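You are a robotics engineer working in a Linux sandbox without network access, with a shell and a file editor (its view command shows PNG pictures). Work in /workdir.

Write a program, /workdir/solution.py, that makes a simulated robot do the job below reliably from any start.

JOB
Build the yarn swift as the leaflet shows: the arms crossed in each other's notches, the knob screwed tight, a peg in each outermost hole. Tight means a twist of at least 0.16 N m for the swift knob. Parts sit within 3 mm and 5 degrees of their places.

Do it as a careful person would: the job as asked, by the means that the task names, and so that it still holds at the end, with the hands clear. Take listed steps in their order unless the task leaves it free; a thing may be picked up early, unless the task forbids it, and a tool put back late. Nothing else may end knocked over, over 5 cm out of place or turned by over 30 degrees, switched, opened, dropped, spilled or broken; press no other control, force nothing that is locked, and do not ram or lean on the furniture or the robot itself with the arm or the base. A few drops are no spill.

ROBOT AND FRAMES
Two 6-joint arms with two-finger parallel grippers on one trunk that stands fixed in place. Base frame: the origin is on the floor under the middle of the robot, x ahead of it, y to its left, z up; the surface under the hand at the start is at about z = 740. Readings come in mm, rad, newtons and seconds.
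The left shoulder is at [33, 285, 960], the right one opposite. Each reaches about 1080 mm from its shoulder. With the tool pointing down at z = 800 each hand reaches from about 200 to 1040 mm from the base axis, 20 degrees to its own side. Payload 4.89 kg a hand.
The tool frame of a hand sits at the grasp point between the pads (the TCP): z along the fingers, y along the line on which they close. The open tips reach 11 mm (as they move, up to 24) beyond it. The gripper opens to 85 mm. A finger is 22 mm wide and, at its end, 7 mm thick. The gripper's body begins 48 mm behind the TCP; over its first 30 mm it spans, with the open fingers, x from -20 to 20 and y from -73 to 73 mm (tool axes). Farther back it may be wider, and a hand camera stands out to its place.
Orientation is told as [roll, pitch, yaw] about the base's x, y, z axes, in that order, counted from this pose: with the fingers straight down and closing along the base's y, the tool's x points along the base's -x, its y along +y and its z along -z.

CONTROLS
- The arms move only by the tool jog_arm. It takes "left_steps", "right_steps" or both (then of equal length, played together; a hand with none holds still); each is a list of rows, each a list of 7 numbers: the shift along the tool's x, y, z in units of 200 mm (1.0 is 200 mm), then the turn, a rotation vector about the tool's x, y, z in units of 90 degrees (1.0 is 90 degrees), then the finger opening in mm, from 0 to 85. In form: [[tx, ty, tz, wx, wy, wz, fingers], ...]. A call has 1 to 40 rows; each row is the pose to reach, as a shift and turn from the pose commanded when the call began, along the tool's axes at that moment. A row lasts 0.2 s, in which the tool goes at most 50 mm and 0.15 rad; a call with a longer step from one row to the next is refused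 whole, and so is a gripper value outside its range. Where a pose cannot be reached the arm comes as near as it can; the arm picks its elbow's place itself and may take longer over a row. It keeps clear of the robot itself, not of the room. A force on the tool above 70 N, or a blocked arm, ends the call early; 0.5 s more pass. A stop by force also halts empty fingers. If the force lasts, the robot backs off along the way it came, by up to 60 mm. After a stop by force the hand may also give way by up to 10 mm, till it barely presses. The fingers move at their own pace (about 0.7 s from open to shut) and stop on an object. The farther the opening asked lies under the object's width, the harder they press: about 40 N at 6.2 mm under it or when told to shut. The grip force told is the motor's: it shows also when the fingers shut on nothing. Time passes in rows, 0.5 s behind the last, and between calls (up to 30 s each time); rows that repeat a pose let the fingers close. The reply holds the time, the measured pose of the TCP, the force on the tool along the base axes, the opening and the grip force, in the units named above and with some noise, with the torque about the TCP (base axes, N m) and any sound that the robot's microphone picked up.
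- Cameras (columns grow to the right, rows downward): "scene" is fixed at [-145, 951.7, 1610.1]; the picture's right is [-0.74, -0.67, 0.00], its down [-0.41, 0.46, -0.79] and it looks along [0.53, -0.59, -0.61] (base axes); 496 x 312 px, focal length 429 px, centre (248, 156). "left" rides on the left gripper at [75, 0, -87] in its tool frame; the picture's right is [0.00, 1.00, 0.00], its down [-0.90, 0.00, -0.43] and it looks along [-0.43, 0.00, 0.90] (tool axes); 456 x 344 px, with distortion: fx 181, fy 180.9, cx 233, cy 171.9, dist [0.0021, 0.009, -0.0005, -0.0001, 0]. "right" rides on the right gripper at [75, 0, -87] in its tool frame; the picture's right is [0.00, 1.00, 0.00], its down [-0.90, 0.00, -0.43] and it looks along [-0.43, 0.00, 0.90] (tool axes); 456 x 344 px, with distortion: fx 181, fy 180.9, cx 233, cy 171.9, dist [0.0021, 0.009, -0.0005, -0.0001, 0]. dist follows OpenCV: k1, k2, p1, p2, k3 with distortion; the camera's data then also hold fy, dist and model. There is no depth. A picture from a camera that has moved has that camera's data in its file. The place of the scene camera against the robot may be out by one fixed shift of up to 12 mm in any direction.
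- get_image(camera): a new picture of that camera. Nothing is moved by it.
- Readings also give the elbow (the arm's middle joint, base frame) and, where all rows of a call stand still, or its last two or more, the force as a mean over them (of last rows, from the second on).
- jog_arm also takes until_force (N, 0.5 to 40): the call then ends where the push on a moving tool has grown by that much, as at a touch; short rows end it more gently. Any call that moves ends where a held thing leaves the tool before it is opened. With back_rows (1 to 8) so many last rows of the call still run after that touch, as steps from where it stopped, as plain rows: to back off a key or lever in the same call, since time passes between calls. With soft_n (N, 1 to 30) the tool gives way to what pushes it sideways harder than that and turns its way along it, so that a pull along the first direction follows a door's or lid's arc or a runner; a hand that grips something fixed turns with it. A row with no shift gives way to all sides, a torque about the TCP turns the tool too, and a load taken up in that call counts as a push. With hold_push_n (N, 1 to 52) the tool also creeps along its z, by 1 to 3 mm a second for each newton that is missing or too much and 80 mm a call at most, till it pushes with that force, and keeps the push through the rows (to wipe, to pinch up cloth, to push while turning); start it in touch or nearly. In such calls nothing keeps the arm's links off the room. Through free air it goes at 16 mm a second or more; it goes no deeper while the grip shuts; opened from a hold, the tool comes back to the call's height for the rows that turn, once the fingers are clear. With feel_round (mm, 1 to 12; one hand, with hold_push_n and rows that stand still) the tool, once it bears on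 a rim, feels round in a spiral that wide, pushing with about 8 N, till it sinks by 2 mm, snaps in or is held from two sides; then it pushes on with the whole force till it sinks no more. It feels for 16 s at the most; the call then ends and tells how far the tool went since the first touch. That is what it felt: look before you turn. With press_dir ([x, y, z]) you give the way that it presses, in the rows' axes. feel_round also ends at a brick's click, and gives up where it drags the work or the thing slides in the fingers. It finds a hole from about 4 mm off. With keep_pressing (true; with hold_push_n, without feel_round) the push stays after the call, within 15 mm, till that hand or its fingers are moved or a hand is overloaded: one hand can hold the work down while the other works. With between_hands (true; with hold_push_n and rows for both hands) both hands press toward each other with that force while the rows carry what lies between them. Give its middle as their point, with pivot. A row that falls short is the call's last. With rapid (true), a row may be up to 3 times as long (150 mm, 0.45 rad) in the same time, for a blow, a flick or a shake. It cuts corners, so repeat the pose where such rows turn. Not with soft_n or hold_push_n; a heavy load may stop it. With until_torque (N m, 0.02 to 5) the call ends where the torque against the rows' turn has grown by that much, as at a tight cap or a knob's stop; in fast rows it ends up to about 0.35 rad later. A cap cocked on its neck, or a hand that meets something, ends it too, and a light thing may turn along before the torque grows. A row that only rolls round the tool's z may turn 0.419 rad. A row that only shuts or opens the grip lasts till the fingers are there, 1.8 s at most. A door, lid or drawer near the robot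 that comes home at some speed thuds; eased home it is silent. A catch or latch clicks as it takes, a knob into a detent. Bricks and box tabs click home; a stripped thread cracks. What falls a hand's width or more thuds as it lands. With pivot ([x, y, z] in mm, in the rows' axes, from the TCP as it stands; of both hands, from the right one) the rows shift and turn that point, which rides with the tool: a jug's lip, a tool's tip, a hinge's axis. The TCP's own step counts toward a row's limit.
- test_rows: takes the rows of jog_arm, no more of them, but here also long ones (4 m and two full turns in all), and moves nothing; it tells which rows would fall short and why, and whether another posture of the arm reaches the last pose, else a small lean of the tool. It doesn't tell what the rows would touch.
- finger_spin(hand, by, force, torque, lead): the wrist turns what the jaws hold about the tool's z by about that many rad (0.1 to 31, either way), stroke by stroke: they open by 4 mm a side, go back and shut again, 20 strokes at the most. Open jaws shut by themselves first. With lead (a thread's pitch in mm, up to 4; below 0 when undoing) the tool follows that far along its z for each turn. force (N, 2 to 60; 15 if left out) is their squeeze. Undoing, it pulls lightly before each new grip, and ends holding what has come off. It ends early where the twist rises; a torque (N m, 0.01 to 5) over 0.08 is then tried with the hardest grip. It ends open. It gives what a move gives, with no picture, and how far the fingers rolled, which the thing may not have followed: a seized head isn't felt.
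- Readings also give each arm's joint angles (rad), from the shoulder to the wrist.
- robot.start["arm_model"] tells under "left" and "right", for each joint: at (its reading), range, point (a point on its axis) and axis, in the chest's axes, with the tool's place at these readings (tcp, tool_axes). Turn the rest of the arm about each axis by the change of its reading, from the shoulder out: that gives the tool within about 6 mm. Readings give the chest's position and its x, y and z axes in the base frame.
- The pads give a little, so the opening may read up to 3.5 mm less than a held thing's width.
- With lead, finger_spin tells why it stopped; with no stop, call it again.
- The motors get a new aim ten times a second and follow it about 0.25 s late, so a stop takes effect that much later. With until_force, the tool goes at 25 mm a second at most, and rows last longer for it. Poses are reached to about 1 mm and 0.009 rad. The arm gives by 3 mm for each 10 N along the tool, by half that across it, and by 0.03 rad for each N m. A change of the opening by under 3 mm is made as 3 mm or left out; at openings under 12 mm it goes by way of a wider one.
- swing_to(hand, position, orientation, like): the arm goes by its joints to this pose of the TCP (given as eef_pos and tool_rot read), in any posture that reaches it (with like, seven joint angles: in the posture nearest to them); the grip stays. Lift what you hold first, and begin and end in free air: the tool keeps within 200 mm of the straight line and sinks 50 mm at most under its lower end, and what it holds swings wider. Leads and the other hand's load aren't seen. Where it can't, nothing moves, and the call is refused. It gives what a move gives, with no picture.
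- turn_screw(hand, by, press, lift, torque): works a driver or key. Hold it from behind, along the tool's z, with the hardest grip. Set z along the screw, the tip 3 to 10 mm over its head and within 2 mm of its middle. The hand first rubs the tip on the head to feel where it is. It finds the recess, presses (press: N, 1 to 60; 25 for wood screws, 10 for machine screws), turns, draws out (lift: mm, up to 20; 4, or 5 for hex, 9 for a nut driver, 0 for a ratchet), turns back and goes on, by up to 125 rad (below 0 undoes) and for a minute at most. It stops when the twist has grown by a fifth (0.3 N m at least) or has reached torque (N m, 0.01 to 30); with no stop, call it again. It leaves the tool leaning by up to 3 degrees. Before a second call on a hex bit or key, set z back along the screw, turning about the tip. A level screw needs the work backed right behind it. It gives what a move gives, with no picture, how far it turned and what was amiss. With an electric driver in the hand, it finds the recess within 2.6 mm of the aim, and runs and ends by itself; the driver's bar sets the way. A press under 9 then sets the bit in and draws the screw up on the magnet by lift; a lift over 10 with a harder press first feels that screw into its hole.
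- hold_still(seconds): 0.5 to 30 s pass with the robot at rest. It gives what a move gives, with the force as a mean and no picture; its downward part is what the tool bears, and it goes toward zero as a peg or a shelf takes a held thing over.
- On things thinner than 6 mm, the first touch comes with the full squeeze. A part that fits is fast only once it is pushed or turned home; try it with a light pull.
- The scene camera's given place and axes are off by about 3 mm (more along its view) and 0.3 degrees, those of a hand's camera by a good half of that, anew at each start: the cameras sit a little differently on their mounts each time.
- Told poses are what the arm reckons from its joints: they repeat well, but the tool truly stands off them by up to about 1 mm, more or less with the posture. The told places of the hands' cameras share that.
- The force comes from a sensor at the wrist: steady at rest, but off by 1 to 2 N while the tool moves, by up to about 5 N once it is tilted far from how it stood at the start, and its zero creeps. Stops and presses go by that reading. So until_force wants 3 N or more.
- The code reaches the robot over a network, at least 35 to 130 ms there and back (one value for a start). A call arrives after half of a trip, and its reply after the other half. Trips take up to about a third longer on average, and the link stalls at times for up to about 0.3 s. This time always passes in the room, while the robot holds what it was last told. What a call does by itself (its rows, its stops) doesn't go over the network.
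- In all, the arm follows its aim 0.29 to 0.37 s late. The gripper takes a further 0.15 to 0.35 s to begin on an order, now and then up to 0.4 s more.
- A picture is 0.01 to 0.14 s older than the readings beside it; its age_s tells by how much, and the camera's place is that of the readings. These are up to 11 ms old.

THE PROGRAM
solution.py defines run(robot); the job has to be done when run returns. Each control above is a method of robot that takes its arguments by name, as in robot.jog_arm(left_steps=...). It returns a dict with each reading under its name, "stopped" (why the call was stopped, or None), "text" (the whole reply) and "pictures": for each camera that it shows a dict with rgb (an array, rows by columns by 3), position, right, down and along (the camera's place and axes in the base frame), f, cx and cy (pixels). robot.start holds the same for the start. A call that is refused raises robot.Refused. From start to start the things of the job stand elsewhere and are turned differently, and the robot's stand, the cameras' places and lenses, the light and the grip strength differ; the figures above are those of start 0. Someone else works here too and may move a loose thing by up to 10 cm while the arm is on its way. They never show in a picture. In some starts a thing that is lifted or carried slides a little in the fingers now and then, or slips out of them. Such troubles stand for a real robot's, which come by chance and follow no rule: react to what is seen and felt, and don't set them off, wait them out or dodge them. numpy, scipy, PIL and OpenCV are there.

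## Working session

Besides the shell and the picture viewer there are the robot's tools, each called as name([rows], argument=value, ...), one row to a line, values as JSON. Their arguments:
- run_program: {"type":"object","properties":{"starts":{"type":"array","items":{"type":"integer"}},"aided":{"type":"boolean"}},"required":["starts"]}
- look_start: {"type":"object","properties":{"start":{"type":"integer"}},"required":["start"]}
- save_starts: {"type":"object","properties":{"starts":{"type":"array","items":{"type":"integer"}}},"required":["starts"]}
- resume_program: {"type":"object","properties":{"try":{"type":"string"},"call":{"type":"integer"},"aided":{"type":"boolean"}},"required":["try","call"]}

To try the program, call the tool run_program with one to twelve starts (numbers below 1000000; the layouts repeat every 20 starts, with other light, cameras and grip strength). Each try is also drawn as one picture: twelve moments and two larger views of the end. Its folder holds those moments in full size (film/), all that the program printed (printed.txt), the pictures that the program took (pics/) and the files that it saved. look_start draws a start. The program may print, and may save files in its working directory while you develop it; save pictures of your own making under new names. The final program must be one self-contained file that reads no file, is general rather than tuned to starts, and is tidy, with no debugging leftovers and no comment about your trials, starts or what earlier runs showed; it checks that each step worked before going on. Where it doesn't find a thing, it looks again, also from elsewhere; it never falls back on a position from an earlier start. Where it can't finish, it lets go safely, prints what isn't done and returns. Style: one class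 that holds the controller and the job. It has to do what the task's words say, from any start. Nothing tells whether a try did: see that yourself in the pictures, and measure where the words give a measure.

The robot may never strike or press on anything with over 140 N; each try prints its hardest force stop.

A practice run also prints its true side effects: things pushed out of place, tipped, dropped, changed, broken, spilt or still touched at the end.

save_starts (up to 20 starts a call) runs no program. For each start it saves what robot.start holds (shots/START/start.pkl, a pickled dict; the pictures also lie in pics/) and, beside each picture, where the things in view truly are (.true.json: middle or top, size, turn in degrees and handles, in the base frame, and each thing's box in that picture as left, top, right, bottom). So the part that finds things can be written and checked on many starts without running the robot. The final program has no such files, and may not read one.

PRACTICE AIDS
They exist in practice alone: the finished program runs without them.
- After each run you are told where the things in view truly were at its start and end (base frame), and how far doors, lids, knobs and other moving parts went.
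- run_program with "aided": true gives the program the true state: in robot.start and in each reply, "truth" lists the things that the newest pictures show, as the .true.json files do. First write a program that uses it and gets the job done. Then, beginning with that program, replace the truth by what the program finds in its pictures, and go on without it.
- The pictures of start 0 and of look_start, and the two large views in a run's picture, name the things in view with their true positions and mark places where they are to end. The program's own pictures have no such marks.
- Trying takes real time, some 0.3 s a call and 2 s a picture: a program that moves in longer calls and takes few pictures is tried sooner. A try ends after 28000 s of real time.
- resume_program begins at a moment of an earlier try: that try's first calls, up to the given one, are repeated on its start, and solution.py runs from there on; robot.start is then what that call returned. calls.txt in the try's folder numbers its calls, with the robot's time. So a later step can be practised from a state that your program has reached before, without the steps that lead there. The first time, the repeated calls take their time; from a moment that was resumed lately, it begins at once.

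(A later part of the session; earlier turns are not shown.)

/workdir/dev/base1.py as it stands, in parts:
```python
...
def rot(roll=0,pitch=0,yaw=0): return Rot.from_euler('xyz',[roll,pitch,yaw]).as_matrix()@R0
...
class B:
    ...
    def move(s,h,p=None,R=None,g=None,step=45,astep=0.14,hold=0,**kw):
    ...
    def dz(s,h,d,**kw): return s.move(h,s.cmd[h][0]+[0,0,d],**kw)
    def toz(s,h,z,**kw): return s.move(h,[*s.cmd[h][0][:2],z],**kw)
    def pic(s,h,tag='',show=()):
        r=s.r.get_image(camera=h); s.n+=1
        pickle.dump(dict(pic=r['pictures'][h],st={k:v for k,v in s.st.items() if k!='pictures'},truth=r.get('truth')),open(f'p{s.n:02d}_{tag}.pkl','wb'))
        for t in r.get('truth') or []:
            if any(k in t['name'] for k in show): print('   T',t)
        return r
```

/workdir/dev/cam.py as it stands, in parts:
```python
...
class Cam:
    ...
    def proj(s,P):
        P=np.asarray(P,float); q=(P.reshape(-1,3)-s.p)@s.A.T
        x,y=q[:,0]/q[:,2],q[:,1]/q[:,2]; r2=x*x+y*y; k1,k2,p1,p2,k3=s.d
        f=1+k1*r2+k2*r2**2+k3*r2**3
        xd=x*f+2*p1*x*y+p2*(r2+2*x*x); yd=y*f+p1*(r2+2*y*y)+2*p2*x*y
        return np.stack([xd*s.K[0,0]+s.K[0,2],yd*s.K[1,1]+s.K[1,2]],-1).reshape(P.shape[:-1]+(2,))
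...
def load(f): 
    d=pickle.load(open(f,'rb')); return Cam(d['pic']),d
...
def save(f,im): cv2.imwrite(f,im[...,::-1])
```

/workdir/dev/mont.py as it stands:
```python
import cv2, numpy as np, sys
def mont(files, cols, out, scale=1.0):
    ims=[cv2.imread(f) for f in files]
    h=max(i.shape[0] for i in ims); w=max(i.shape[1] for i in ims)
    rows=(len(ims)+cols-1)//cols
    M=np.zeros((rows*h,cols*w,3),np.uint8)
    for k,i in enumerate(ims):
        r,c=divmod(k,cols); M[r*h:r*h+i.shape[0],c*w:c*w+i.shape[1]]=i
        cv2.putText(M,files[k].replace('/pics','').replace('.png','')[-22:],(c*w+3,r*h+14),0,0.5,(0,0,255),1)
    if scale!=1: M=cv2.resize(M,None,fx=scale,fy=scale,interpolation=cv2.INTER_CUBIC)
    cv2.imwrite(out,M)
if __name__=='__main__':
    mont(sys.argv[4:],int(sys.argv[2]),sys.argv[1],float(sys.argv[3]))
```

```bash
cd /workdir; cat $(ls -d runs/* | tail -1)/printed.txt | cut -c1-450 | tail -48
```

```text
move [ 507. -173.  779.] {} right -> [507.0, -173.4, 779.5] [0.0, 0.0, 0.0] F [0.6, -0.1, -0.1] T [0.02, 0.09, -0.01] op 32.0 20.8 t 166.4 []
move [ 507. -173.  875.] {} right -> [506.5, -173.5, 875.0] [0.0, 0.0, 0.0] F [0.6, -0.3, -0.9] T [0.05, 0.07, -0.02] op 32.0 20.7 t 167.8 []
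   T {'name': 'brass washer', 'centre': [507.0, -174.0, 854.0], 'size': [32.0, 32.0, 5.0], 'yaw': -95.0, 'tilt': 1, 'foot_top_z': [851.0, 857.0]}
move [600.   60.7 875. ] {} right -> [599.5, 60.7, 874.8] [0.0, 0.0, 0.0] F [0.4, -0.5, -0.3] T [0.1, 0.03, -0.03] op 32.0 20.7 t 170.0 []
move [600.   60.7 830. ] {'until_force': 4} right -> [599.8, 60.8, 838.1] [0.0, 0.0, 0.0] F [0.6, -0.2, 1.0] T [0.03, 0.12, -0.01] op 32.0 21.0 t 173.7 ["stopped in row 15 (right hand): the force on the tool changed by as much as was asked; the commanded pose now lies on the row's line, as far along as the tool got"]
   T {'name': 'brass washer', 'centre': [601.0, 60.0, 818.0], 'size': [32.0, 32.0, 5.0], 'yaw': -95.0, 'tilt': 1, 'foot_top_z': [815.0, 820.0]}
move [600.   60.7 838.1] {} right -> [599.8, 60.8, 838.2] [0.0, 0.0, 0.0] F [0.7, -0.1, 0.3] T [0.02, 0.11, 0.0] op 49.9 0.1 t 175.1 []
move [600.   60.7 900. ] {} right -> [599.9, 60.1, 900.0] [0.0, -0.002, 0.0] F [0.5, -0.3, -0.9] T [0.06, 0.09, -0.01] op 49.9 0.0 t 176.3 []
   T {'name': 'swift foot', 'centre': [600.0, 61.0, 786.0], 'size': [144.0, 144.0, 93.0], 'yaw': 170.0, 'tilt': 0, 'foot_top_z': [740.0, 833.0]}
   T {'name': 'brass washer', 'centre': [601.0, 61.0, 817.0], 'size': [32.0, 32.0, 5.0], 'yaw': -95.0, 'tilt': 0, 'foot_top_z': [815.0, 820.0]}
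move [ 636. -148.  900.] {} right -> [635.8, -148.8, 900.0] [0.002, 0.0, 0.0] F [0.5, 0.7, -0.3] T [-0.1, 0.1, -0.02] op 49.9 0.0 t 178.2 []
move [ 636. -148.  810.] {} right -> [635.9, -148.0, 810.5] [0.0, 0.0, 0.0] F [0.7, 0.5, -0.1] T [-0.03, 0.1, -0.02] op 49.9 0.0 t 179.3 []
move [ 636. -148.  775.] {} right -> [635.7, -148.1, 775.0] [0.0, 0.0, 0.0] F [0.9, -0.7, 0.6] T [0.12, 0.11, -0.01] op 49.9 0.0 t 180.4 []
move [ 636. -148.  775.] {} right -> [635.7, -148.2, 774.8] [0.0, 0.0, 0.0] F [1.0, -0.2, 0.8] T [0.04, 0.11, -0.01] op 33.9 20.8 t 182.6 []
move [ 636. -148.  885.] {} right -> [635.5, -148.5, 884.9] [0.0, 0.002, 0.0] F [0.3, -0.4, -1.0] T [0.07, 0.06, -0.01] op 33.9 20.8 t 183.9 []
   T {'name': 'swift knob', 'centre': [636.0, -149.0, 865.0], 'size': [34.0, 34.0, 28.0], 'yaw': 127.0, 'tilt': 1, 'foot_top_z': [850.0, 879.0]}
move [600.   60.7 885. ] {} right -> [599.0, 60.6, 884.8] [0.0, 0.0, 0.0] F [0.8, -0.5, -0.3] T [0.09, 0.09, -0.02] op 33.9 21.0 t 185.9 []
move [600.   60.7 850. ] {'until_force': 4} right -> [599.7, 61.0, 863.3] [-0.002, 0.0, 0.0] F [0.6, 0.3, 1.5] T [-0.05, 0.15, 0.01] op 33.9 20.7 t 188.5 ["stopped in row 9 (right hand): the force on the tool changed by as much as was asked; the commanded pose now lies on the row's line, as far along as the tool got"]
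   T {'name': 'swift knob', 'centre': [600.0, 61.0, 842.0], 'size': [34.0, 34.0, 28.0], 'yaw': 127.0, 'tilt': 0, 'foot_top_z': [828.0, 857.0]}
spin right -> [600.2, 60.9, 862.1] [0.005, -0.009, 0.066] F [0.9, -0.1, -0.1] T [0.02, 0.11, -0.01] op 49.3 0.0 t 242.8 ['fingers rolled: 12.497', 'strokes: 6']
dict_keys(['stopped', 'text', 't', 'left_eef_pos', 'left_tool_rot', 'left_ft_force', 'left_mean force', 'left_torque', 'left_opening', 'left_finger_force', 'left_joint angles', 'left_elbow', 'right_eef_pos', 'right_tool_rot', 'right_ft_force', 'right_mean force', 'right_torque', 'right_opening', 'right_finger_force', 'right_joint angles', 'right_elbow', 'chest position', 'chest axes', 'fingers rolled', 'strokes', 'truth', 'pictures'])
   T {'name': 'swift foot', 'centre': [600.0, 61.0, 786.0], 'size': [144.0, 144.0, 93.0], 'yaw': 170.0, 'tilt': 0, 'foot_top_z': [740.0, 833.0]}
   T {'name': 'swift arm', 'centre': [601.0, 61.0, 806.0], 'size': [360.0, 30.0, 18.0], 'yaw': 45.0, 'tilt': 0, 'foot_top_z': [797.0, 815.0]}
   T {'name': 'swift arm', 'centre': [600.0, 61.0, 806.0], 'size': [360.0, 30.0, 18.0], 'yaw': -45.0, 'tilt': 180, 'foot_top_z': [797.0, 815.0]}
   T {'name': 'swift knob', 'centre': [600.0, 61.0, 840.0], 'size': [34.0, 34.0, 28.0], 'yaw': 131.0, 'tilt': 0, 'foot_top_z': [826.0, 854.0]}
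spin right -> [599.5, 60.8, 859.9] [0.011, -0.018, 0.145] F [0.9, -0.1, -0.1] T [0.0, 0.13, 0.01] op 50.6 0.0 t 297.1 ['fingers rolled: 12.497', 'strokes: 6']
dict_keys(['stopped', 'text', 't', 'left_eef_pos', 'left_tool_rot', 'left_ft_force', 'left_mean force', 'left_torque', 'left_opening', 'left_finger_force', 'left_joint angles', 'left_elbow', 'right_eef_pos', 'right_tool_rot', 'right_ft_force', 'right_mean force', 'right_torque', 'right_opening', 'right_finger_force', 'right_joint angles', 'right_elbow', 'chest position', 'chest axes', 'fingers rolled', 'strokes', 'truth', 'pictures'])
   T {'name': 'swift foot', 'centre': [600.0, 61.0, 786.0], 'size': [144.0, 144.0, 93.0], 'yaw': 170.0, 'tilt': 0, 'foot_top_z': [740.0, 833.0]}
   T {'name': 'swift arm', 'centre': [601.0, 61.0, 806.0], 'size': [360.0, 30.0, 18.0], 'yaw': 45.0, 'tilt': 0, 'foot_top_z': [797.0, 815.0]}
   T {'name': 'swift arm', 'centre': [600.0, 61.0, 806.0], 'size': [360.0, 30.0, 18.0], 'yaw': -45.0, 'tilt': 180, 'foot_top_z': [797.0, 815.0]}
   T {'name': 'swift knob', 'centre': [600.0, 61.0, 838.0], 'size': [34.0, 34.0, 28.0], 'yaw': 137.0, 'tilt': 0, 'foot_top_z': [824.0, 852.0]}
spin right -> [599.8, 61.2, 857.4] [-0.012, -0.019, 1.267] F [0.3, 0.3, -0.5] T [-0.02, 0.04, 0.0] op 50.6 0.0 t 360.2 ['fingers rolled: 12.497', 'strokes: 6']
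dict_keys(['stopped', 'text', 't', 'left_eef_pos', 'left_tool_rot', 'left_ft_force', 'left_mean force', 'left_torque', 'left_opening', 'left_finger_force', 'left_joint angles', 'left_elbow', 'right_eef_pos', 'right_tool_rot', 'right_ft_force', 'right_mean force', 'right_torque', 'right_opening', 'right_finger_force', 'right_joint angles', 'right_elbow', 'chest position', 'chest axes', 'fingers rolled', 'strokes', 'truth', 'pictures'])
   T {'name': 'swift foot', 'centre': [600.0, 61.0, 786.0], 'size': [144.0, 144.0, 93.0], 'yaw': 170.0, 'tilt': 0, 'foot_top_z': [740.0, 833.0]}
   T {'name': 'swift arm', 'centre': [601.0, 61.0, 806.0], 'size': [360.0, 30.0, 18.0], 'yaw': 45.0, 'tilt': 0, 'foot_top_z': [797.0, 815.0]}
   T {'name': 'swift arm', 'centre': [600.0, 61.0, 806.0], 'size': [360.0, 30.0, 18.0], 'yaw': -45.0, 'tilt': 180, 'foot_top_z': [797.0, 815.0]}
   T {'name': 'swift knob', 'centre': [600.0, 61.0, 835.0], 'size': [34.0, 34.0, 28.0], 'yaw': 142.0, 'tilt': 0, 'foot_top_z': [821.0, 849.0]}
spin right -> [599.8, 61.3, 857.5] [-0.012, -0.017, 1.185] F [0.4, 0.0, -0.3] T [0.01, 0.06, -0.01] op 50.6 0.1 t 373.7 ['fingers rolled: 0.017', 'strokes: 2', 'stopped: the twist at the wrist rose to the torque asked for']
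dict_keys(['stopped', 'text', 't', 'left_eef_pos', 'left_tool_rot', 'left_ft_force', 'left_mean force', 'left_torque', 'left_opening', 'left_finger_force', 'left_joint angles', 'left_elbow', 'right_eef_pos', 'right_tool_rot', 'right_ft_force', 'right_mean force', 'right_torque', 'right_opening', 'right_finger_force', 'right_joint angles', 'right_elbow', 'chest position', 'chest axes', 'fingers rolled', 'strokes', 'truth', 'pictures'])
   T {'name': 'swift foot', 'centre': [600.0, 61.0, 786.0], 'size': [144.0, 144.0, 93.0], 'yaw': 170.0, 'tilt': 0, 'foot_top_z': [740.0, 833.0]}
   T {'name': 'swift arm', 'centre': [601.0, 61.0, 806.0], 'size': [360.0, 30.0, 18.0], 'yaw': 45.0, 'tilt': 0, 'foot_top_z': [797.0, 815.0]}
   T {'name': 'swift arm', 'centre': [600.0, 61.0, 806.0], 'size': [360.0, 30.0, 18.0], 'yaw': -45.0, 'tilt': 180, 'foot_top_z': [797.0, 815.0]}
   T {'name': 'swift knob', 'centre': [600.0, 61.0, 835.0], 'size': [34.0, 34.0, 28.0], 'yaw': 137.0, 'tilt': 0, 'foot_top_z': [821.0, 849.0]}
move [599.8  61.3 920. ] {} right -> [600.1, 61.2, 920.3] [-0.012, -0.017, 1.185] F [0.0, 0.4, -0.5] T [-0.03, -0.03, 0.0] op 55.0 0.1 t 375.6 []
   T {'name': 'swift foot', 'centre': [600.0, 61.0, 786.0], 'size': [144.0, 144.0, 93.0], 'yaw': 170.0, 'tilt': 0, 'foot_top_z': [740.0, 833.0]}
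   T {'name': 'swift arm', 'centre': [601.0, 61.0, 806.0], 'size': [360.0, 30.0, 18.0], 'yaw': 45.0, 'tilt': 0, 'foot_top_z': [797.0, 815.0]}
   T {'name': 'swift arm', 'centre': [600.0, 61.0, 806.0], 'size': [360.0, 30.0, 18.0], 'yaw': -45.0, 'tilt': 180, 'foot_top_z': [797.0, 815.0]}
   T {'name': 'swift knob', 'centre': [600.0, 61.0, 835.0], 'size': [34.0, 34.0, 28.0], 'yaw': 137.0, 'tilt': 0, 'foot_top_z': [821.0, 849.0]}
```

```bash
cd /workdir; tail -1 runs/006_start4/calls.txt; python3 - <<'E'
import sys,glob; sys.path.insert(0,'dev')
from cam import *
fs=sorted(glob.glob('runs/005_start4/p*.pkl'))+sorted(glob.glob('runs/006_start4/p*.pkl'))
keep=[f for f in fs if any(k in f for k in('held','over','on.','done'))]
ims=[]
for f in keep:
    c,d=load(f); im=c.img[80:310,110:356].copy(); im=cv2.resize(im,None,fx=1.5,fy=1.5,interpolation=cv2.INTER_CUBIC)
    cv2.putText(im,f.split('/')[-1],(3,14),0,.5,(255,0,0)); ims.append(im)
while len(ims)%5: ims.append(ims[0]*0)
save('dev/a.png',np.vstack([np.hstack(ims[i:i+5]) for i in range(0,len(ims),5)]))
E
cat > dev/e5.py <<'E'
def run(robot):
    b=B(robot); F=np.array([600.3,60.8])
    h='right'
    b.move(h,[600,0,950],rot(),g=35)
    for k,(P,a) in enumerate((((763.7,-132),-45),((763.4,-177),-135))):
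        b.move(h,[*P,950],rot(),g=35); b.toz(h,885); b.pic(h,'peg')
        b.toz(h,835); b.move(h,g=0); b.pic(h,'peggrip')
        b.toz(h,865,step=5);b.toz(h,920); b.pic(h,'pegheld',['peg'])
        H=F+160*np.array([np.cos(np.radians(a)),np.sin(np.radians(a))])
        b.move(h,[*H,920]); b.pic(h,'pegover')
        b.toz(h,908); b.pic(h,'pegover')
        b.toz(h,880,step=3,until_force=4); b.pic(h,'pegin',['peg','arm','foot'])
        if k==0:
            b.toz(h,880,step=3,until_force=8); b.pic(h,'pegin',['peg','arm','foot'])
            b.dz(h,3,step=1); b.pic(h,'pegpull',['peg','arm','foot'])
            b.toz(h,880,step=3,until_force=4)
        b.move(h,g=35); b.toz(h,960); b.pic(h,'pegdone',['peg','arm','foot'])
E
cat dev/base1.py dev/e5.py > solution.py
```

```text
156 375.7 s get_image
```

View /workdir/dev/a.png

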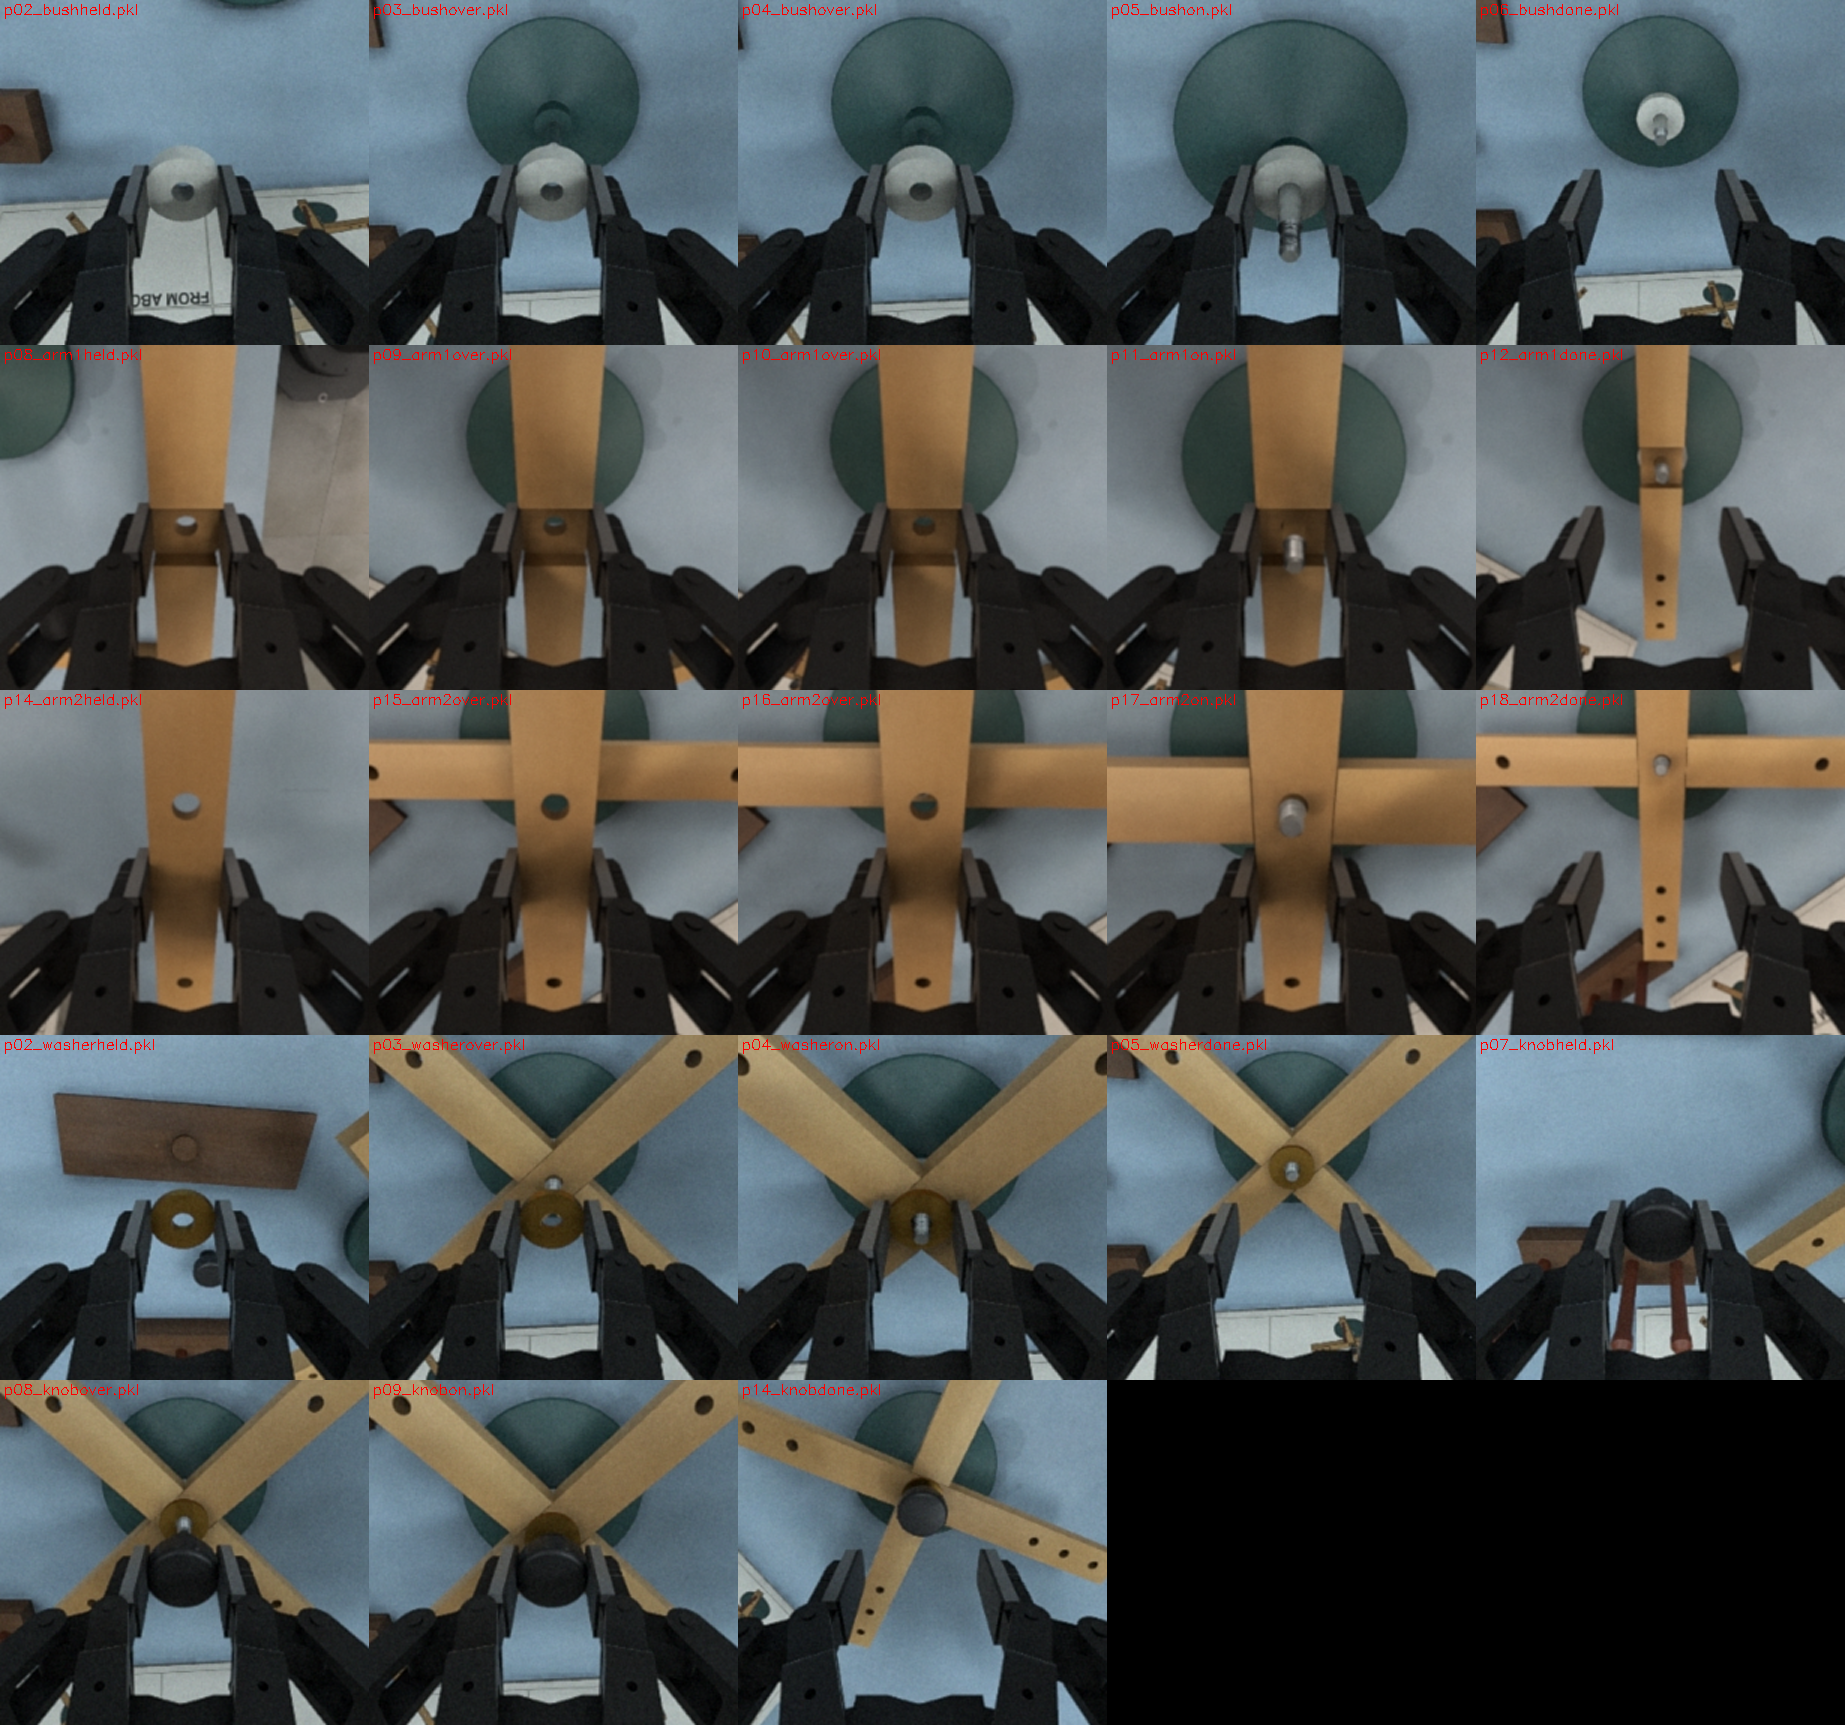

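resume_program(try="runs/006_start4", call=155, aided=true)

```text
start 4: the program ran to its end; ended at 416 s after 42 calls; force stops 0; side effects: none; picture: runs/007_start4/film.png
truly, at the start (base frame, mm): swift foot middle [645.0, 231.0, 786.0], turned 169.0 degrees; bearing bush middle [750.0, 13.0, 746.0], turned -160.0 degrees; swift arm middle [448.0, 131.0, 749.0], turned 87.0 degrees; swift arm middle [668.0, 381.0, 749.0], turned -7.0 degrees; brass washer middle [507.0, -173.0, 758.0], turned -94.0 degrees; yarn peg middle [764.0, -132.0, 799.0], turned -90.0 degrees; yarn peg middle [763.0, -177.0, 799.0], turned -90.0 degrees; yarn peg middle [763.0, -222.0, 799.0], turned -90.0 degrees; yarn peg middle [763.0, -267.0, 799.0], turned -90.0 degrees; swift knob middle [636.0, -148.0, 754.0], turned 127.0 degrees; fittings board middle [507.0, -173.0, 748.0], turned -94.0 degrees; yarn peg block middle [763.0, -200.0, 751.0], turned -90.0 degrees; leaflet middle [935.0, 38.0, 873.0], turned -86.0 degrees
truly, at the end (base frame, mm): swift foot middle [600.0, 61.0, 786.0], turned 170.0 degrees; swift arm middle [600.0, 61.0, 806.0], turned 45.0 degrees; swift arm middle [600.0, 61.0, 806.0], turned -44.0 degrees; brass washer middle [600.0, 61.0, 817.0], turned -94.0 degrees; yarn peg middle [716.0, -50.0, 850.0], turned -88.0 degrees; yarn peg middle [487.0, -53.0, 851.0], turned -91.0 degrees; yarn peg middle [763.0, -222.0, 799.0], turned -90.0 degrees; yarn peg middle [763.0, -267.0, 799.0], turned -90.0 degrees; swift knob middle [600.0, 61.0, 835.0], turned 137.0 degrees; fittings board middle [507.0, -173.0, 748.0], turned -94.0 degrees; yarn peg block middle [763.0, -200.0, 751.0], turned -90.0 degrees
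 170.0, 'tilt': 0, 'foot_top_z': [740.0, 833.0]}
   T {'name': 'swift arm', 'centre': [600.0, 60.0, 807.0], 'size': [360.0, 30.0, 18.0], 'yaw': 45.0, 'tilt': 3, 'foot_top_z': [789.0, 824.0]}
   T {'name': 'swift arm', 'centre': [600.0, 60.0, 806.0], 'size': [360.0, 30.0, 18.0], 'yaw': -44.0, 'tilt': 177, 'foot_top_z': [795.0, 818.0]}
   T {'name': 'yarn peg', 'centre': [713.0, -53.0, 850.0], 'size': [17.0, 17.0, 104.0], 'yaw': -84.0, 'tilt': 3, 'foot_top_z': [797.0, 902.0]}
   T {'name': 'yarn peg', 'centre': [487.0, -53.0, 844.0], 'size': [17.0, 17.0, 104.0], 'yaw': -90.0, 'tilt': 0, 'foot_top_z': [792.0, 896.0]}
   T {'name': 'yarn peg', 'centre': [763.0, -222.0, 799.0], 'size': [17.0, 17.0, 104.0], 'yaw': -90.0, 'tilt': 0, 'foot_top_z': [747.0, 851.0]}
   T {'name': 'yarn peg', 'centre': [763.0, -267.0, 799.0], 'size': [17.0, 17.0, 104.0], 'yaw': -90.0, 'tilt': 0, 'foot_top_z': [747.0, 851.0]}
   T {'name': 'yarn peg block', 'centre': [763.0, -200.0, 751.0], 'size': [180.0, 60.0, 23.0], 'yaw': -90.0, 'tilt': 0, 'foot_top_z': [740.0, 763.0]}
move [487.2 -52.3 880. ] {} right -> [487.2, -52.5, 880.1] [0.002, 0.0, 0.005] F [0.4, 0.1, 0.0] T [0.0, 0.02, 0.0] op 34.9 0.0 t 414.9 []
move [487.2 -52.3 960. ] {} right -> [487.6, -52.1, 959.7] [0.003, -0.002, 0.005] F [0.2, -0.3, -0.8] T [0.06, 0.03, 0.0] op 34.9 0.1 t 416.1 []
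   T {'name': 'swift foot', 'centre': [600.0, 61.0, 786.0], 'size': [144.0, 144.0, 93.0], 'yaw': 170.0, 'tilt': 0, 'foot_top_z': [740.0, 833.0]}
   T {'name': 'swift arm', 'centre': [600.0, 61.0, 806.0], 'size': [360.0, 30.0, 18.0], 'yaw': 45.0, 'tilt': 0, 'foot_top_z': [797.0, 815.0]}
   T {'name': 'swift arm', 'centre': [600.0, 61.0, 806.0], 'size': [360.0, 30.0, 18.0], 'yaw': -44.0, 'tilt': 180, 'foot_top_z': [796.0, 816.0]}
   T {'name': 'yarn peg', 'centre': [716.0, -50.0, 850.0], 'size': [17.0, 17.0, 104.0], 'yaw': -88.0, 'tilt': 0, 'foot_top_z': [798.0, 902.0]}
   T {'name': 'yarn peg', 'centre': [487.0, -53.0, 851.0], 'size': [17.0, 17.0, 104.0], 'yaw': -91.0, 'tilt': 0, 'foot_top_z': [799.0, 903.0]}
   T {'name': 'yarn peg', 'centre': [763.0, -222.0, 799.0], 'size': [17.0, 17.0, 104.0], 'yaw': -90.0, 'tilt': 0, 'foot_top_z': [747.0, 851.0]}
   T {'name': 'yarn peg', 'centre': [763.0, -267.0, 799.0], 'size': [17.0, 17.0, 104.0], 'yaw': -90.0, 'tilt': 0, 'foot_top_z': [747.0, 851.0]}
   T {'name': 'yarn peg block', 'centre': [763.0, -200.0, 751.0], 'size': [180.0, 60.0, 23.0], 'yaw': -90.0, 'tilt': 0, 'foot_top_z': [740.0, 763.0]}
```

```bash
cd /workdir; R=$(ls -d runs/* | tail -1); cat $R/printed.txt | cut -c1-200 | grep -v "799.0\]\|block"; cat > dev/strip.py <<'E'
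import sys,glob; sys.path.insert(0,'dev')
from cam import *
ims=[]
for f in sys.argv[1:]:
    c,d=load(f); im=c.img[60:344,110:356].copy(); im=cv2.resize(im,None,fx=1.5,fy=1.5,interpolation=cv2.INTER_CUBIC)
    cv2.putText(im,f.split('/')[-1],(3,14),0,.5,(255,0,0)); ims.append(im)
while len(ims)%5: ims.append(ims[0]*0)
save('dev/a.png',np.vstack([np.hstack(ims[i:i+5]) for i in range(0,len(ims),5)]))
E
python3 dev/strip.py $(ls $R/p*.pkl | head -10)
```

```text
move [600.   0. 950.] {} right -> [600.4, 0.1, 950.0] [0.005, 0.003, 0.004] F [0.5, 0.2, -0.7] T [0.0, 0.07, 0.01] op 35.2 0.0 t 378.2 []
move [ 763.7 -132.   950. ] {} right -> [764.1, -132.4, 949.6] [0.005, 0.007, 0.005] F [0.3, 0.0, -0.1] T [-0.01, 0.03, -0.02] op 35.2 0.0 t 380.0 []
move [ 763.7 -132.   885. ] {} right -> [764.2, -131.8, 885.1] [0.002, 0.0, 0.005] F [0.8, 0.3, 0.0] T [-0.02, 0.1, 0.0] op 35.2 0.0 t 381.1 []
move [ 763.7 -132.   835. ] {} right -> [763.7, -132.0, 834.9] [0.002, 0.0, 0.005] F [0.5, -0.3, -0.1] T [0.05, 0.06, -0.01] op 35.2 0.0 t 382.4 []
move [ 763.7 -132.   835. ] {} right -> [763.7, -132.0, 834.8] [0.002, 0.0, 0.005] F [0.5, 0.0, 0.0] T [-0.01, 0.07, 0.0] op 16.3 21.2 t 383.7 []
move [ 763.7 -132.   865. ] {} right -> [763.5, -132.0, 864.4] [0.002, 0.0, 0.005] F [0.4, 0.0, -0.9] T [0.02, 0.05, -0.02] op 16.3 20.9 t 385.8 []
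move [ 763.7 -132.   920. ] {} right -> [763.6, -132.0, 919.3] [0.002, 0.0, 0.005] F [0.1, 0.3, -0.8] T [-0.04, 0.02, -0.02] op 16.3 21.2 t 386.9 []
   T {'name': 'yarn peg', 'centre': [763.0, -132.0, 884.0], 'size': [17.0, 17.0, 104.0], 'yaw': -90.0, 'tilt': 0, 'foot_top_z': [832.0, 936.0]}
move [713.4 -52.3 920. ] {} right -> [713.6, -52.0, 920.0] [0.002, -0.002, 0.005] F [0.7, -0.3, -0.1] T [0.04, 0.08, 0.01] op 16.3 20.9 t 388.4 []
move [713.4 -52.3 908. ] {} right -> [713.3, -52.0, 907.3] [0.002, 0.0, 0.005] F [0.4, 0.2, -0.3] T [-0.01, 0.07, 0.0] op 16.3 20.3 t 389.5 []
move [713.4 -52.3 880. ] {'until_force': 4} right -> [713.6, -52.1, 879.8] [0.002, 0.0, 0.005] F [0.4, 0.5, 0.7] T [-0.05, 0.07, -0.01] op 16.3 20.5 t 392.3 []
   T {'name': 'swift foot', 'centre': [600.0, 61.0, 786.0], 'size': [144.0, 144.0, 93.0], 'yaw': 170.0, 'tilt': 0, 'foot_top_z': [740.0, 833.0]}
   T {'name': 'swift arm', 'centre': [601.0, 61.0, 806.0], 'size': [360.0, 30.0, 18.0], 'yaw': 45.0, 'tilt': 0, 'foot_top_z': [797.0, 815.0]}
   T {'name': 'swift arm', 'centre': [600.0, 61.0, 806.0], 'size': [360.0, 30.0, 18.0], 'yaw': -45.0, 'tilt': 177, 'foot_top_z': [789.0, 824.0]}
   T {'name': 'yarn peg', 'centre': [713.0, -52.0, 844.0], 'size': [17.0, 17.0, 104.0], 'yaw': -90.0, 'tilt': 0, 'foot_top_z': [792.0, 896.0]}
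move [713.4 -52.3 880. ] {'until_force': 8} right -> [713.6, -52.1, 879.8] [0.002, 0.0, 0.005] F [0.5, 0.4, 0.4] T [-0.05, 0.09, -0.01] op 16.3 21.0 t 393.4 []
   T {'name': 'swift foot', 'centre': [600.0, 61.0, 786.0], 'size': [144.0, 144.0, 93.0], 'yaw': 170.0, 'tilt': 0, 'foot_top_z': [740.0, 833.0]}
   T {'name': 'swift arm', 'centre': [601.0, 61.0, 806.0], 'size': [360.0, 30.0, 18.0], 'yaw': 45.0, 'tilt': 0, 'foot_top_z': [797.0, 815.0]}
   T {'name': 'swift arm', 'centre': [600.0, 61.0, 806.0], 'size': [360.0, 30.0, 18.0], 'yaw': -45.0, 'tilt': 177, 'foot_top_z': [789.0, 824.0]}
   T {'name': 'yarn peg', 'centre': [713.0, -52.0, 844.0], 'size': [17.0, 17.0, 104.0], 'yaw': -90.0, 'tilt': 0, 'foot_top_z': [792.0, 896.0]}
move [713.4 -52.3 883. ] {} right -> [713.6, -51.9, 883.3] [0.002, 0.0, 0.005] F [0.4, -0.1, -0.2] T [0.03, 0.08, 0.0] op 16.3 20.7 t 394.9 []
   T {'name': 'swift foot', 'centre': [600.0, 61.0, 786.0], 'size': [144.0, 144.0, 93.0], 'yaw': 170.0, 'tilt': 0, 'foot_top_z': [740.0, 833.0]}
   T {'name': 'swift arm', 'centre': [601.0, 61.0, 806.0], 'size': [360.0, 30.0, 18.0], 'yaw': 45.0, 'tilt': 0, 'foot_top_z': [797.0, 815.0]}
   T {'name': 'swift arm', 'centre': [600.0, 61.0, 806.0], 'size': [360.0, 30.0, 18.0], 'yaw': -45.0, 'tilt': 179, 'foot_top_z': [793.0, 820.0]}
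   T {'name': 'yarn peg', 'centre': [713.0, -52.0, 847.0], 'size': [17.0, 17.0, 104.0], 'yaw': -90.0, 'tilt': 0, 'foot_top_z': [795.0, 899.0]}
move [713.4 -52.3 880. ] {'until_force': 4} right -> [713.5, -52.0, 880.0] [0.002, 0.0, 0.005] F [0.8, -0.1, 0.2] T [0.01, 0.1, -0.02] op 16.3 20.8 t 395.9 []
move [713.4 -52.3 880. ] {} right -> [713.5, -52.0, 880.1] [0.002, 0.0, 0.005] F [0.6, 0.1, -0.1] T [0.0, 0.09, -0.02] op 34.9 0.0 t 397.3 []
move [713.4 -52.3 960. ] {} right -> [713.3, -52.0, 960.1] [0.002, -0.002, 0.005] F [0.6, 0.1, -0.8] T [0.0, 0.08, 0.0] op 34.9 0.1 t 398.4 []
   T {'name': 'swift foot', 'centre': [600.0, 61.0, 786.0], 'size': [144.0, 144.0, 93.0], 'yaw': 170.0, 'tilt': 0, 'foot_top_z': [740.0, 833.0]}
   T {'name': 'swift arm', 'centre': [601.0, 61.0, 806.0], 'size': [360.0, 30.0, 18.0], 'yaw': 45.0, 'tilt': 0, 'foot_top_z': [797.0, 815.0]}
   T {'name': 'swift arm', 'centre': [600.0, 61.0, 806.0], 'size': [360.0, 30.0, 18.0], 'yaw': -45.0, 'tilt': 180, 'foot_top_z': [796.0, 816.0]}
   T {'name': 'yarn peg', 'centre': [713.0, -52.0, 850.0], 'size': [17.0, 17.0, 104.0], 'yaw': -89.0, 'tilt': 0, 'foot_top_z': [798.0, 902.0]}
move [ 763.4 -177.   950. ] {} right -> [764.2, -176.9, 949.9] [0.003, 0.0, 0.005] F [0.3, 0.7, 0.2] T [-0.09, 0.05, 0.01] op 34.9 0.0 t 400.0 []
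move [ 763.4 -177.   885. ] {} right -> [763.7, -176.5, 885.2] [0.002, 0.0, 0.005] F [0.7, 0.1, 0.0] T [0.01, 0.09, 0.02] op 34.9 0.0 t 401.2 []
move [ 763.4 -177.   835. ] {} right -> [763.7, -176.7, 834.6] [0.002, 0.0, 0.005] F [0.3, -0.5, -0.1] T [0.08, 0.06, 0.0] op 34.9 0.1 t 402.4 []
move [ 763.4 -177.   835. ] {} right -> [763.8, -176.8, 834.5] [0.002, 0.0, 0.005] F [0.6, -0.4, 0.2] T [0.05, 0.09, 0.01] op 16.3 20.2 t 404.0 []
move [ 763.4 -177.   865. ] {} right -> [763.4, -176.8, 864.8] [0.002, 0.0, 0.005] F [0.1, 0.1, -0.8] T [-0.01, 0.02, 0.01] op 16.3 20.3 t 406.1 []
move [ 763.4 -177.   920. ] {} right -> [763.2, -177.0, 919.3] [0.002, 0.0, 0.005] F [0.6, 0.2, -0.1] T [-0.03, 0.08, -0.03] op 16.3 21.1 t 407.2 []
   T {'name': 'yarn peg', 'centre': [713.0, -52.0, 850.0], 'size': [17.0, 17.0, 104.0], 'yaw': -89.0, 'tilt': 0, 'foot_top_z': [798.0, 902.0]}
   T {'name': 'yarn peg', 'centre': [763.0, -177.0, 884.0], 'size': [17.0, 17.0, 104.0], 'yaw': -90.0, 'tilt': 0, 'foot_top_z': [832.0, 936.0]}
move [487.2 -52.3 920. ] {} right -> [487.0, -52.5, 920.0] [0.002, -0.002, 0.005] F [0.0, -0.4, -0.4] T [0.08, -0.03, 0.0] op 16.3 20.5 t 409.5 []
move [487.2 -52.3 908. ] {} right -> [487.0, -52.5, 908.2] [0.002, 0.0, 0.005] F [0.3, -0.1, -0.2] T [0.03, 0.03, -0.02] op 16.3 21.2 t 410.6 []
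move [487.2 -52.3 880. ] {'until_force': 4} right -> [487.3, -52.5, 880.0] [0.002, 0.0, 0.005] F [0.3, 0.2, 0.4] T [-0.01, 0.02, 0.0] op 16.3 20.6 t 413.4 []
   T {'name': 'swift foot', 'centre': [600.0, 61.0, 786.0], 'size': [144.0, 144.0, 93.0], 'yaw': 170.0, 'tilt': 0, 'foot_top_z': [740.0, 833.0]}
   T {'name': 'swift arm', 'centre': [600.0, 60.0, 807.0], 'size': [360.0, 30.0, 18.0], 'yaw': 45.0, 'tilt': 3, 'foot_top_z': [789.0, 824.0]}
   T {'name': 'swift arm', 'centre': [600.0, 60.0, 806.0], 'size': [360.0, 30.0, 18.0], 'yaw': -44.0, 'tilt': 177, 'foot_top_z': [795.0, 818.0]}
   T {'name': 'yarn peg', 'centre': [713.0, -53.0, 850.0], 'size': [17.0, 17.0, 104.0], 'yaw': -84.0, 'tilt': 3, 'foot_top_z': [797.0, 902.0]}
   T {'name': 'yarn peg', 'centre': [487.0, -53.0, 844.0], 'size': [17.0, 17.0, 104.0], 'yaw': -90.0, 'tilt': 0, 'foot_top_z': [792.0, 896.0]}
move [487.2 -52.3 880. ] {} right -> [487.2, -52.5, 880.1] [0.002, 0.0, 0.005] F [0.4, 0.1, 0.0] T [0.0, 0.02, 0.0] op 34.9 0.0 t 414.9 []
move [487.2 -52.3 960. ] {} right -> [487.6, -52.1, 959.7] [0.003, -0.002, 0.005] F [0.2, -0.3, -0.8] T [0.06, 0.03, 0.0] op 34.9 0.1 t 416.1 []
   T {'name': 'swift foot', 'centre': [600.0, 61.0, 786.0], 'size': [144.0, 144.0, 93.0], 'yaw': 170.0, 'tilt': 0, 'foot_top_z': [740.0, 833.0]}
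   T {'name': 'swift arm', 'centre': [600.0, 61.0, 806.0], 'size': [360.0, 30.0, 18.0], 'yaw': 45.0, 'tilt': 0, 'foot_top_z': [797.0, 815.0]}
   T {'name': 'swift arm', 'centre': [600.0, 61.0, 806.0], 'size': [360.0, 30.0, 18.0], 'yaw': -44.0, 'tilt': 180, 'foot_top_z': [796.0, 816.0]}
   T {'name': 'yarn peg', 'centre': [716.0, -50.0, 850.0], 'size': [17.0, 17.0, 104.0], 'yaw': -88.0, 'tilt': 0, 'foot_top_z': [798.0, 902.0]}
   T {'name': 'yarn peg', 'centre': [487.0, -53.0, 851.0], 'size': [17.0, 17.0, 104.0], 'yaw': -91.0, 'tilt': 0, 'foot_top_z': [799.0, 903.0]}
```

View /workdir/dev/a.png

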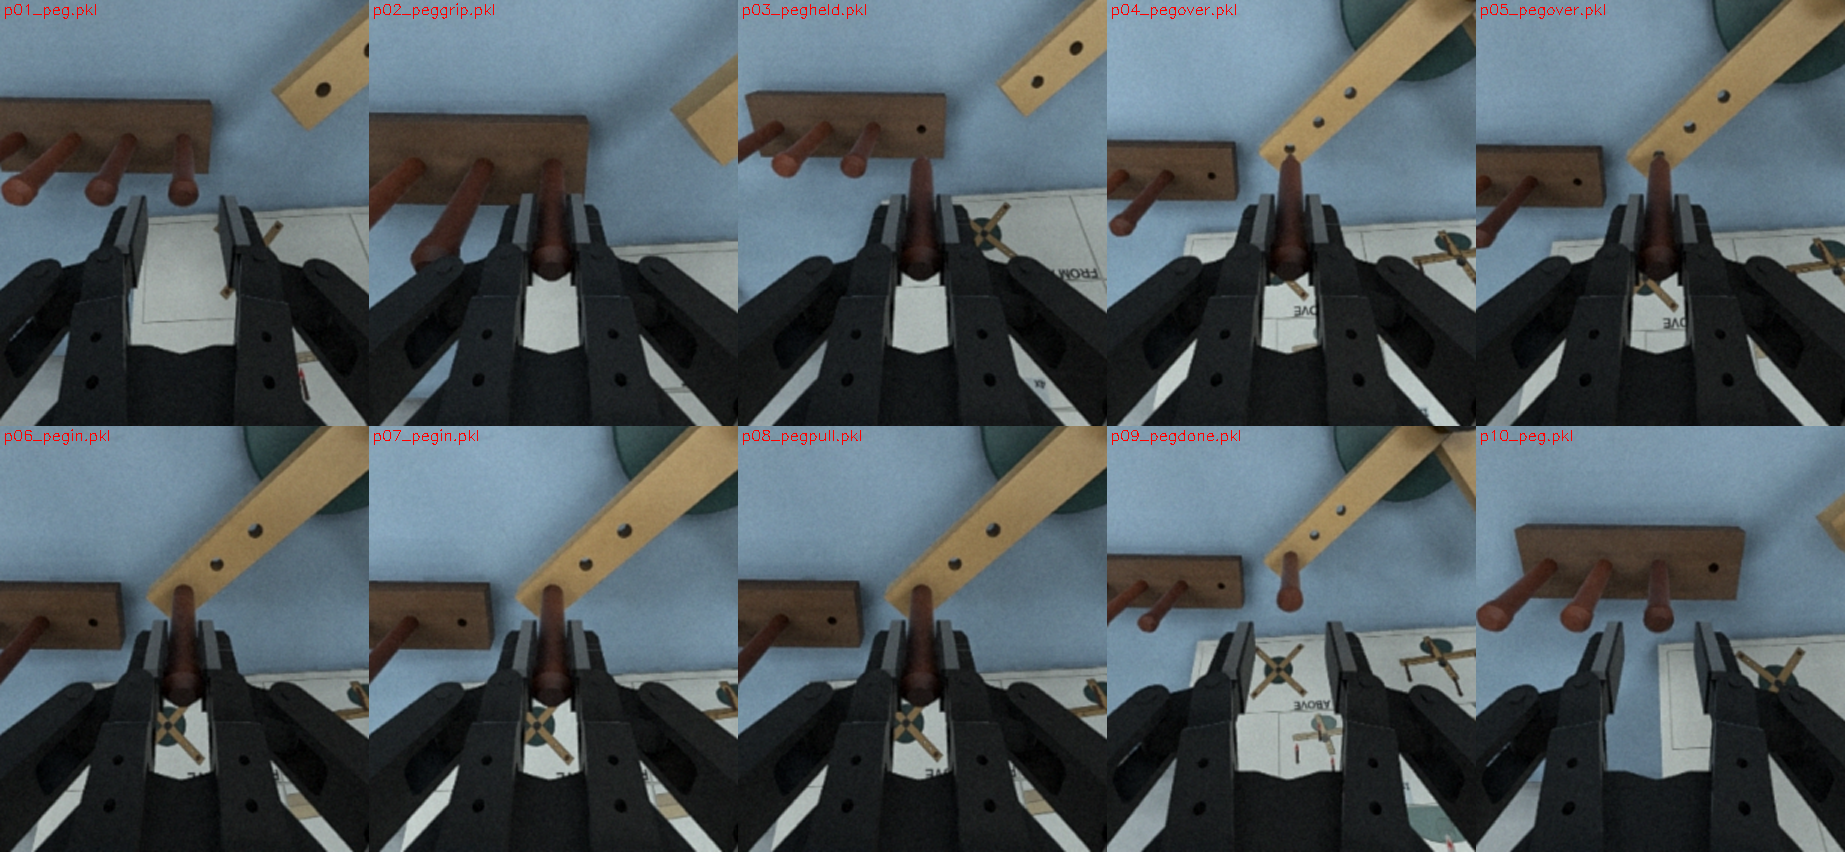

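```bash
cd /workdir; cat > dev/col.py <<'E'
import sys,json,glob,pickle; sys.path.insert(0,'dev')
from cam import *
import matplotlib
E
python3 -c "import matplotlib; print(matplotlib.__version__)"; cat > dev/col.py <<'E'
import sys,json,glob,pickle,os; sys.path.insert(0,'dev')
from cam import *
from collections import defaultdict
D=defaultdict(list)
for s in range(20):
  d=pickle.load(open(f'shots/{s}/start.pkl','rb'))
  for h in('left','right'):
    f=f'shots/{s}/pics/000_{h}.true.json'
    c=Cam(d['pictures'][h]); im=np.log(c.img.astype(float)+4)
    ref=np.median(im[60:190].reshape(-1,3),0)
    D['table abs'].append([ref.mean(),ref[0]-ref[2],ref[1]-(ref[0]+ref[2])/2])
    if not os.path.exists(f): continue
    for t in json.load(open(f))['things']:
        C=np.array(t['centre']); z=t['foot_top_z'][1]; a=np.radians(t['yaw']); u=np.array([np.cos(a),np.sin(a),0]); n=t['name']
        ring=lambda r,z:[[C[0]+r*np.cos(q),C[1]+r*np.sin(q),z] for q in np.arange(8)*np.pi/4]
        if n=='swift foot': P=ring(50,754)
        elif n=='bearing bush': P=ring(11,z)
        elif n=='brass washer': P=ring(10,z)
        elif n=='swift knob': P=ring(6,z)
        elif n=='yarn peg': P=[[C[0],C[1],z-k] for k in(8,20,30,40)]
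        elif n=='swift arm': P=[[*(C+u*k)[:2],z] for k in(-70,-50,50,70)]
        elif n=='fittings board': P=[[*(C+u*k)[:2],748] for k in(-70,-50,50,70)]
        elif n=='yarn peg block': P=[[*(C+u*k)[:2],763] for k in(-83,-45,0,45,83)]
        elif n=='leaflet': P=[[*(C+u*k+np.array([u[1],-u[0],0])*90)[:2],752] for k in(-150,-70,0,70,150)]
        else: continue
        uv=np.round(c.proj(np.array(P))).astype(int)
        if (uv<3).any() or (uv[:,0]>452).any() or (uv[:,1]>197).any(): continue
        v=np.median(im[uv[:,1],uv[:,0]],0)-ref
        D[n].append([v.mean(),v[0]-v[2],v[1]-(v[0]+v[2])/2])
np.set_printoptions(precision=2,suppress=True)
for n,v in D.items():
    v=np.array(v); print(f'{n:16s}',len(v),'min',v.min(0),'med',np.median(v,0),'max',v.max(0))
E
python3 dev/col.py;  python3 dev/mont.py dev/m1.png 5 0.85 $(for i in $(seq 0 19); do echo shots/$i/pics/000_right.png; done)
```

```text
table abs        40 min [ 4.56 -0.38  0.01] med [ 4.91 -0.2   0.03] max [ 5.15 -0.07  0.06]
swift foot       15 min [-0.89 -0.21  0.12] med [-0.67 -0.12  0.16] max [-0.56 -0.06  0.19]
bearing bush     22 min [ 0.18  0.14 -0.02] med [ 0.36  0.25 -0.01] max [0.56 0.29 0.  ]
swift arm        24 min [-0.29  0.67  0.03] med [-0.02  0.81  0.06] max [0.13 0.9  0.09]
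brass washer     17 min [-0.89  1.12  0.17] med [-0.28  1.2   0.21] max [0.13 1.29 0.24]
yarn peg         57 min [-1.58  0.6  -0.22] med [-1.02  0.86 -0.17] max [-0.52  1.02 -0.11]
yarn peg block   16 min [-1.32  0.55 -0.19] med [-0.93  0.75 -0.06] max [-0.72  1.14  0.  ]
swift knob       18 min [-1.31  0.07 -0.05] med [-0.96  0.19 -0.03] max [-0.37  0.23 -0.01]
fittings board   13 min [-0.62  0.56 -0.07] med [-0.47  0.61 -0.05] max [-0.36  0.69 -0.04]
leaflet          6 min [-0.03  0.24 -0.02] med [ 0.02  0.27 -0.01] max [0.06 0.28 0.  ]Traceback (most recent call last):
  File "<string>", line 1, in <module>
    import matplotlib; print(matplotlib.__version__)
    ^^^^^^^^^^^^^^^^^
ModuleNotFoundError: No module named 'matplotlib'
```

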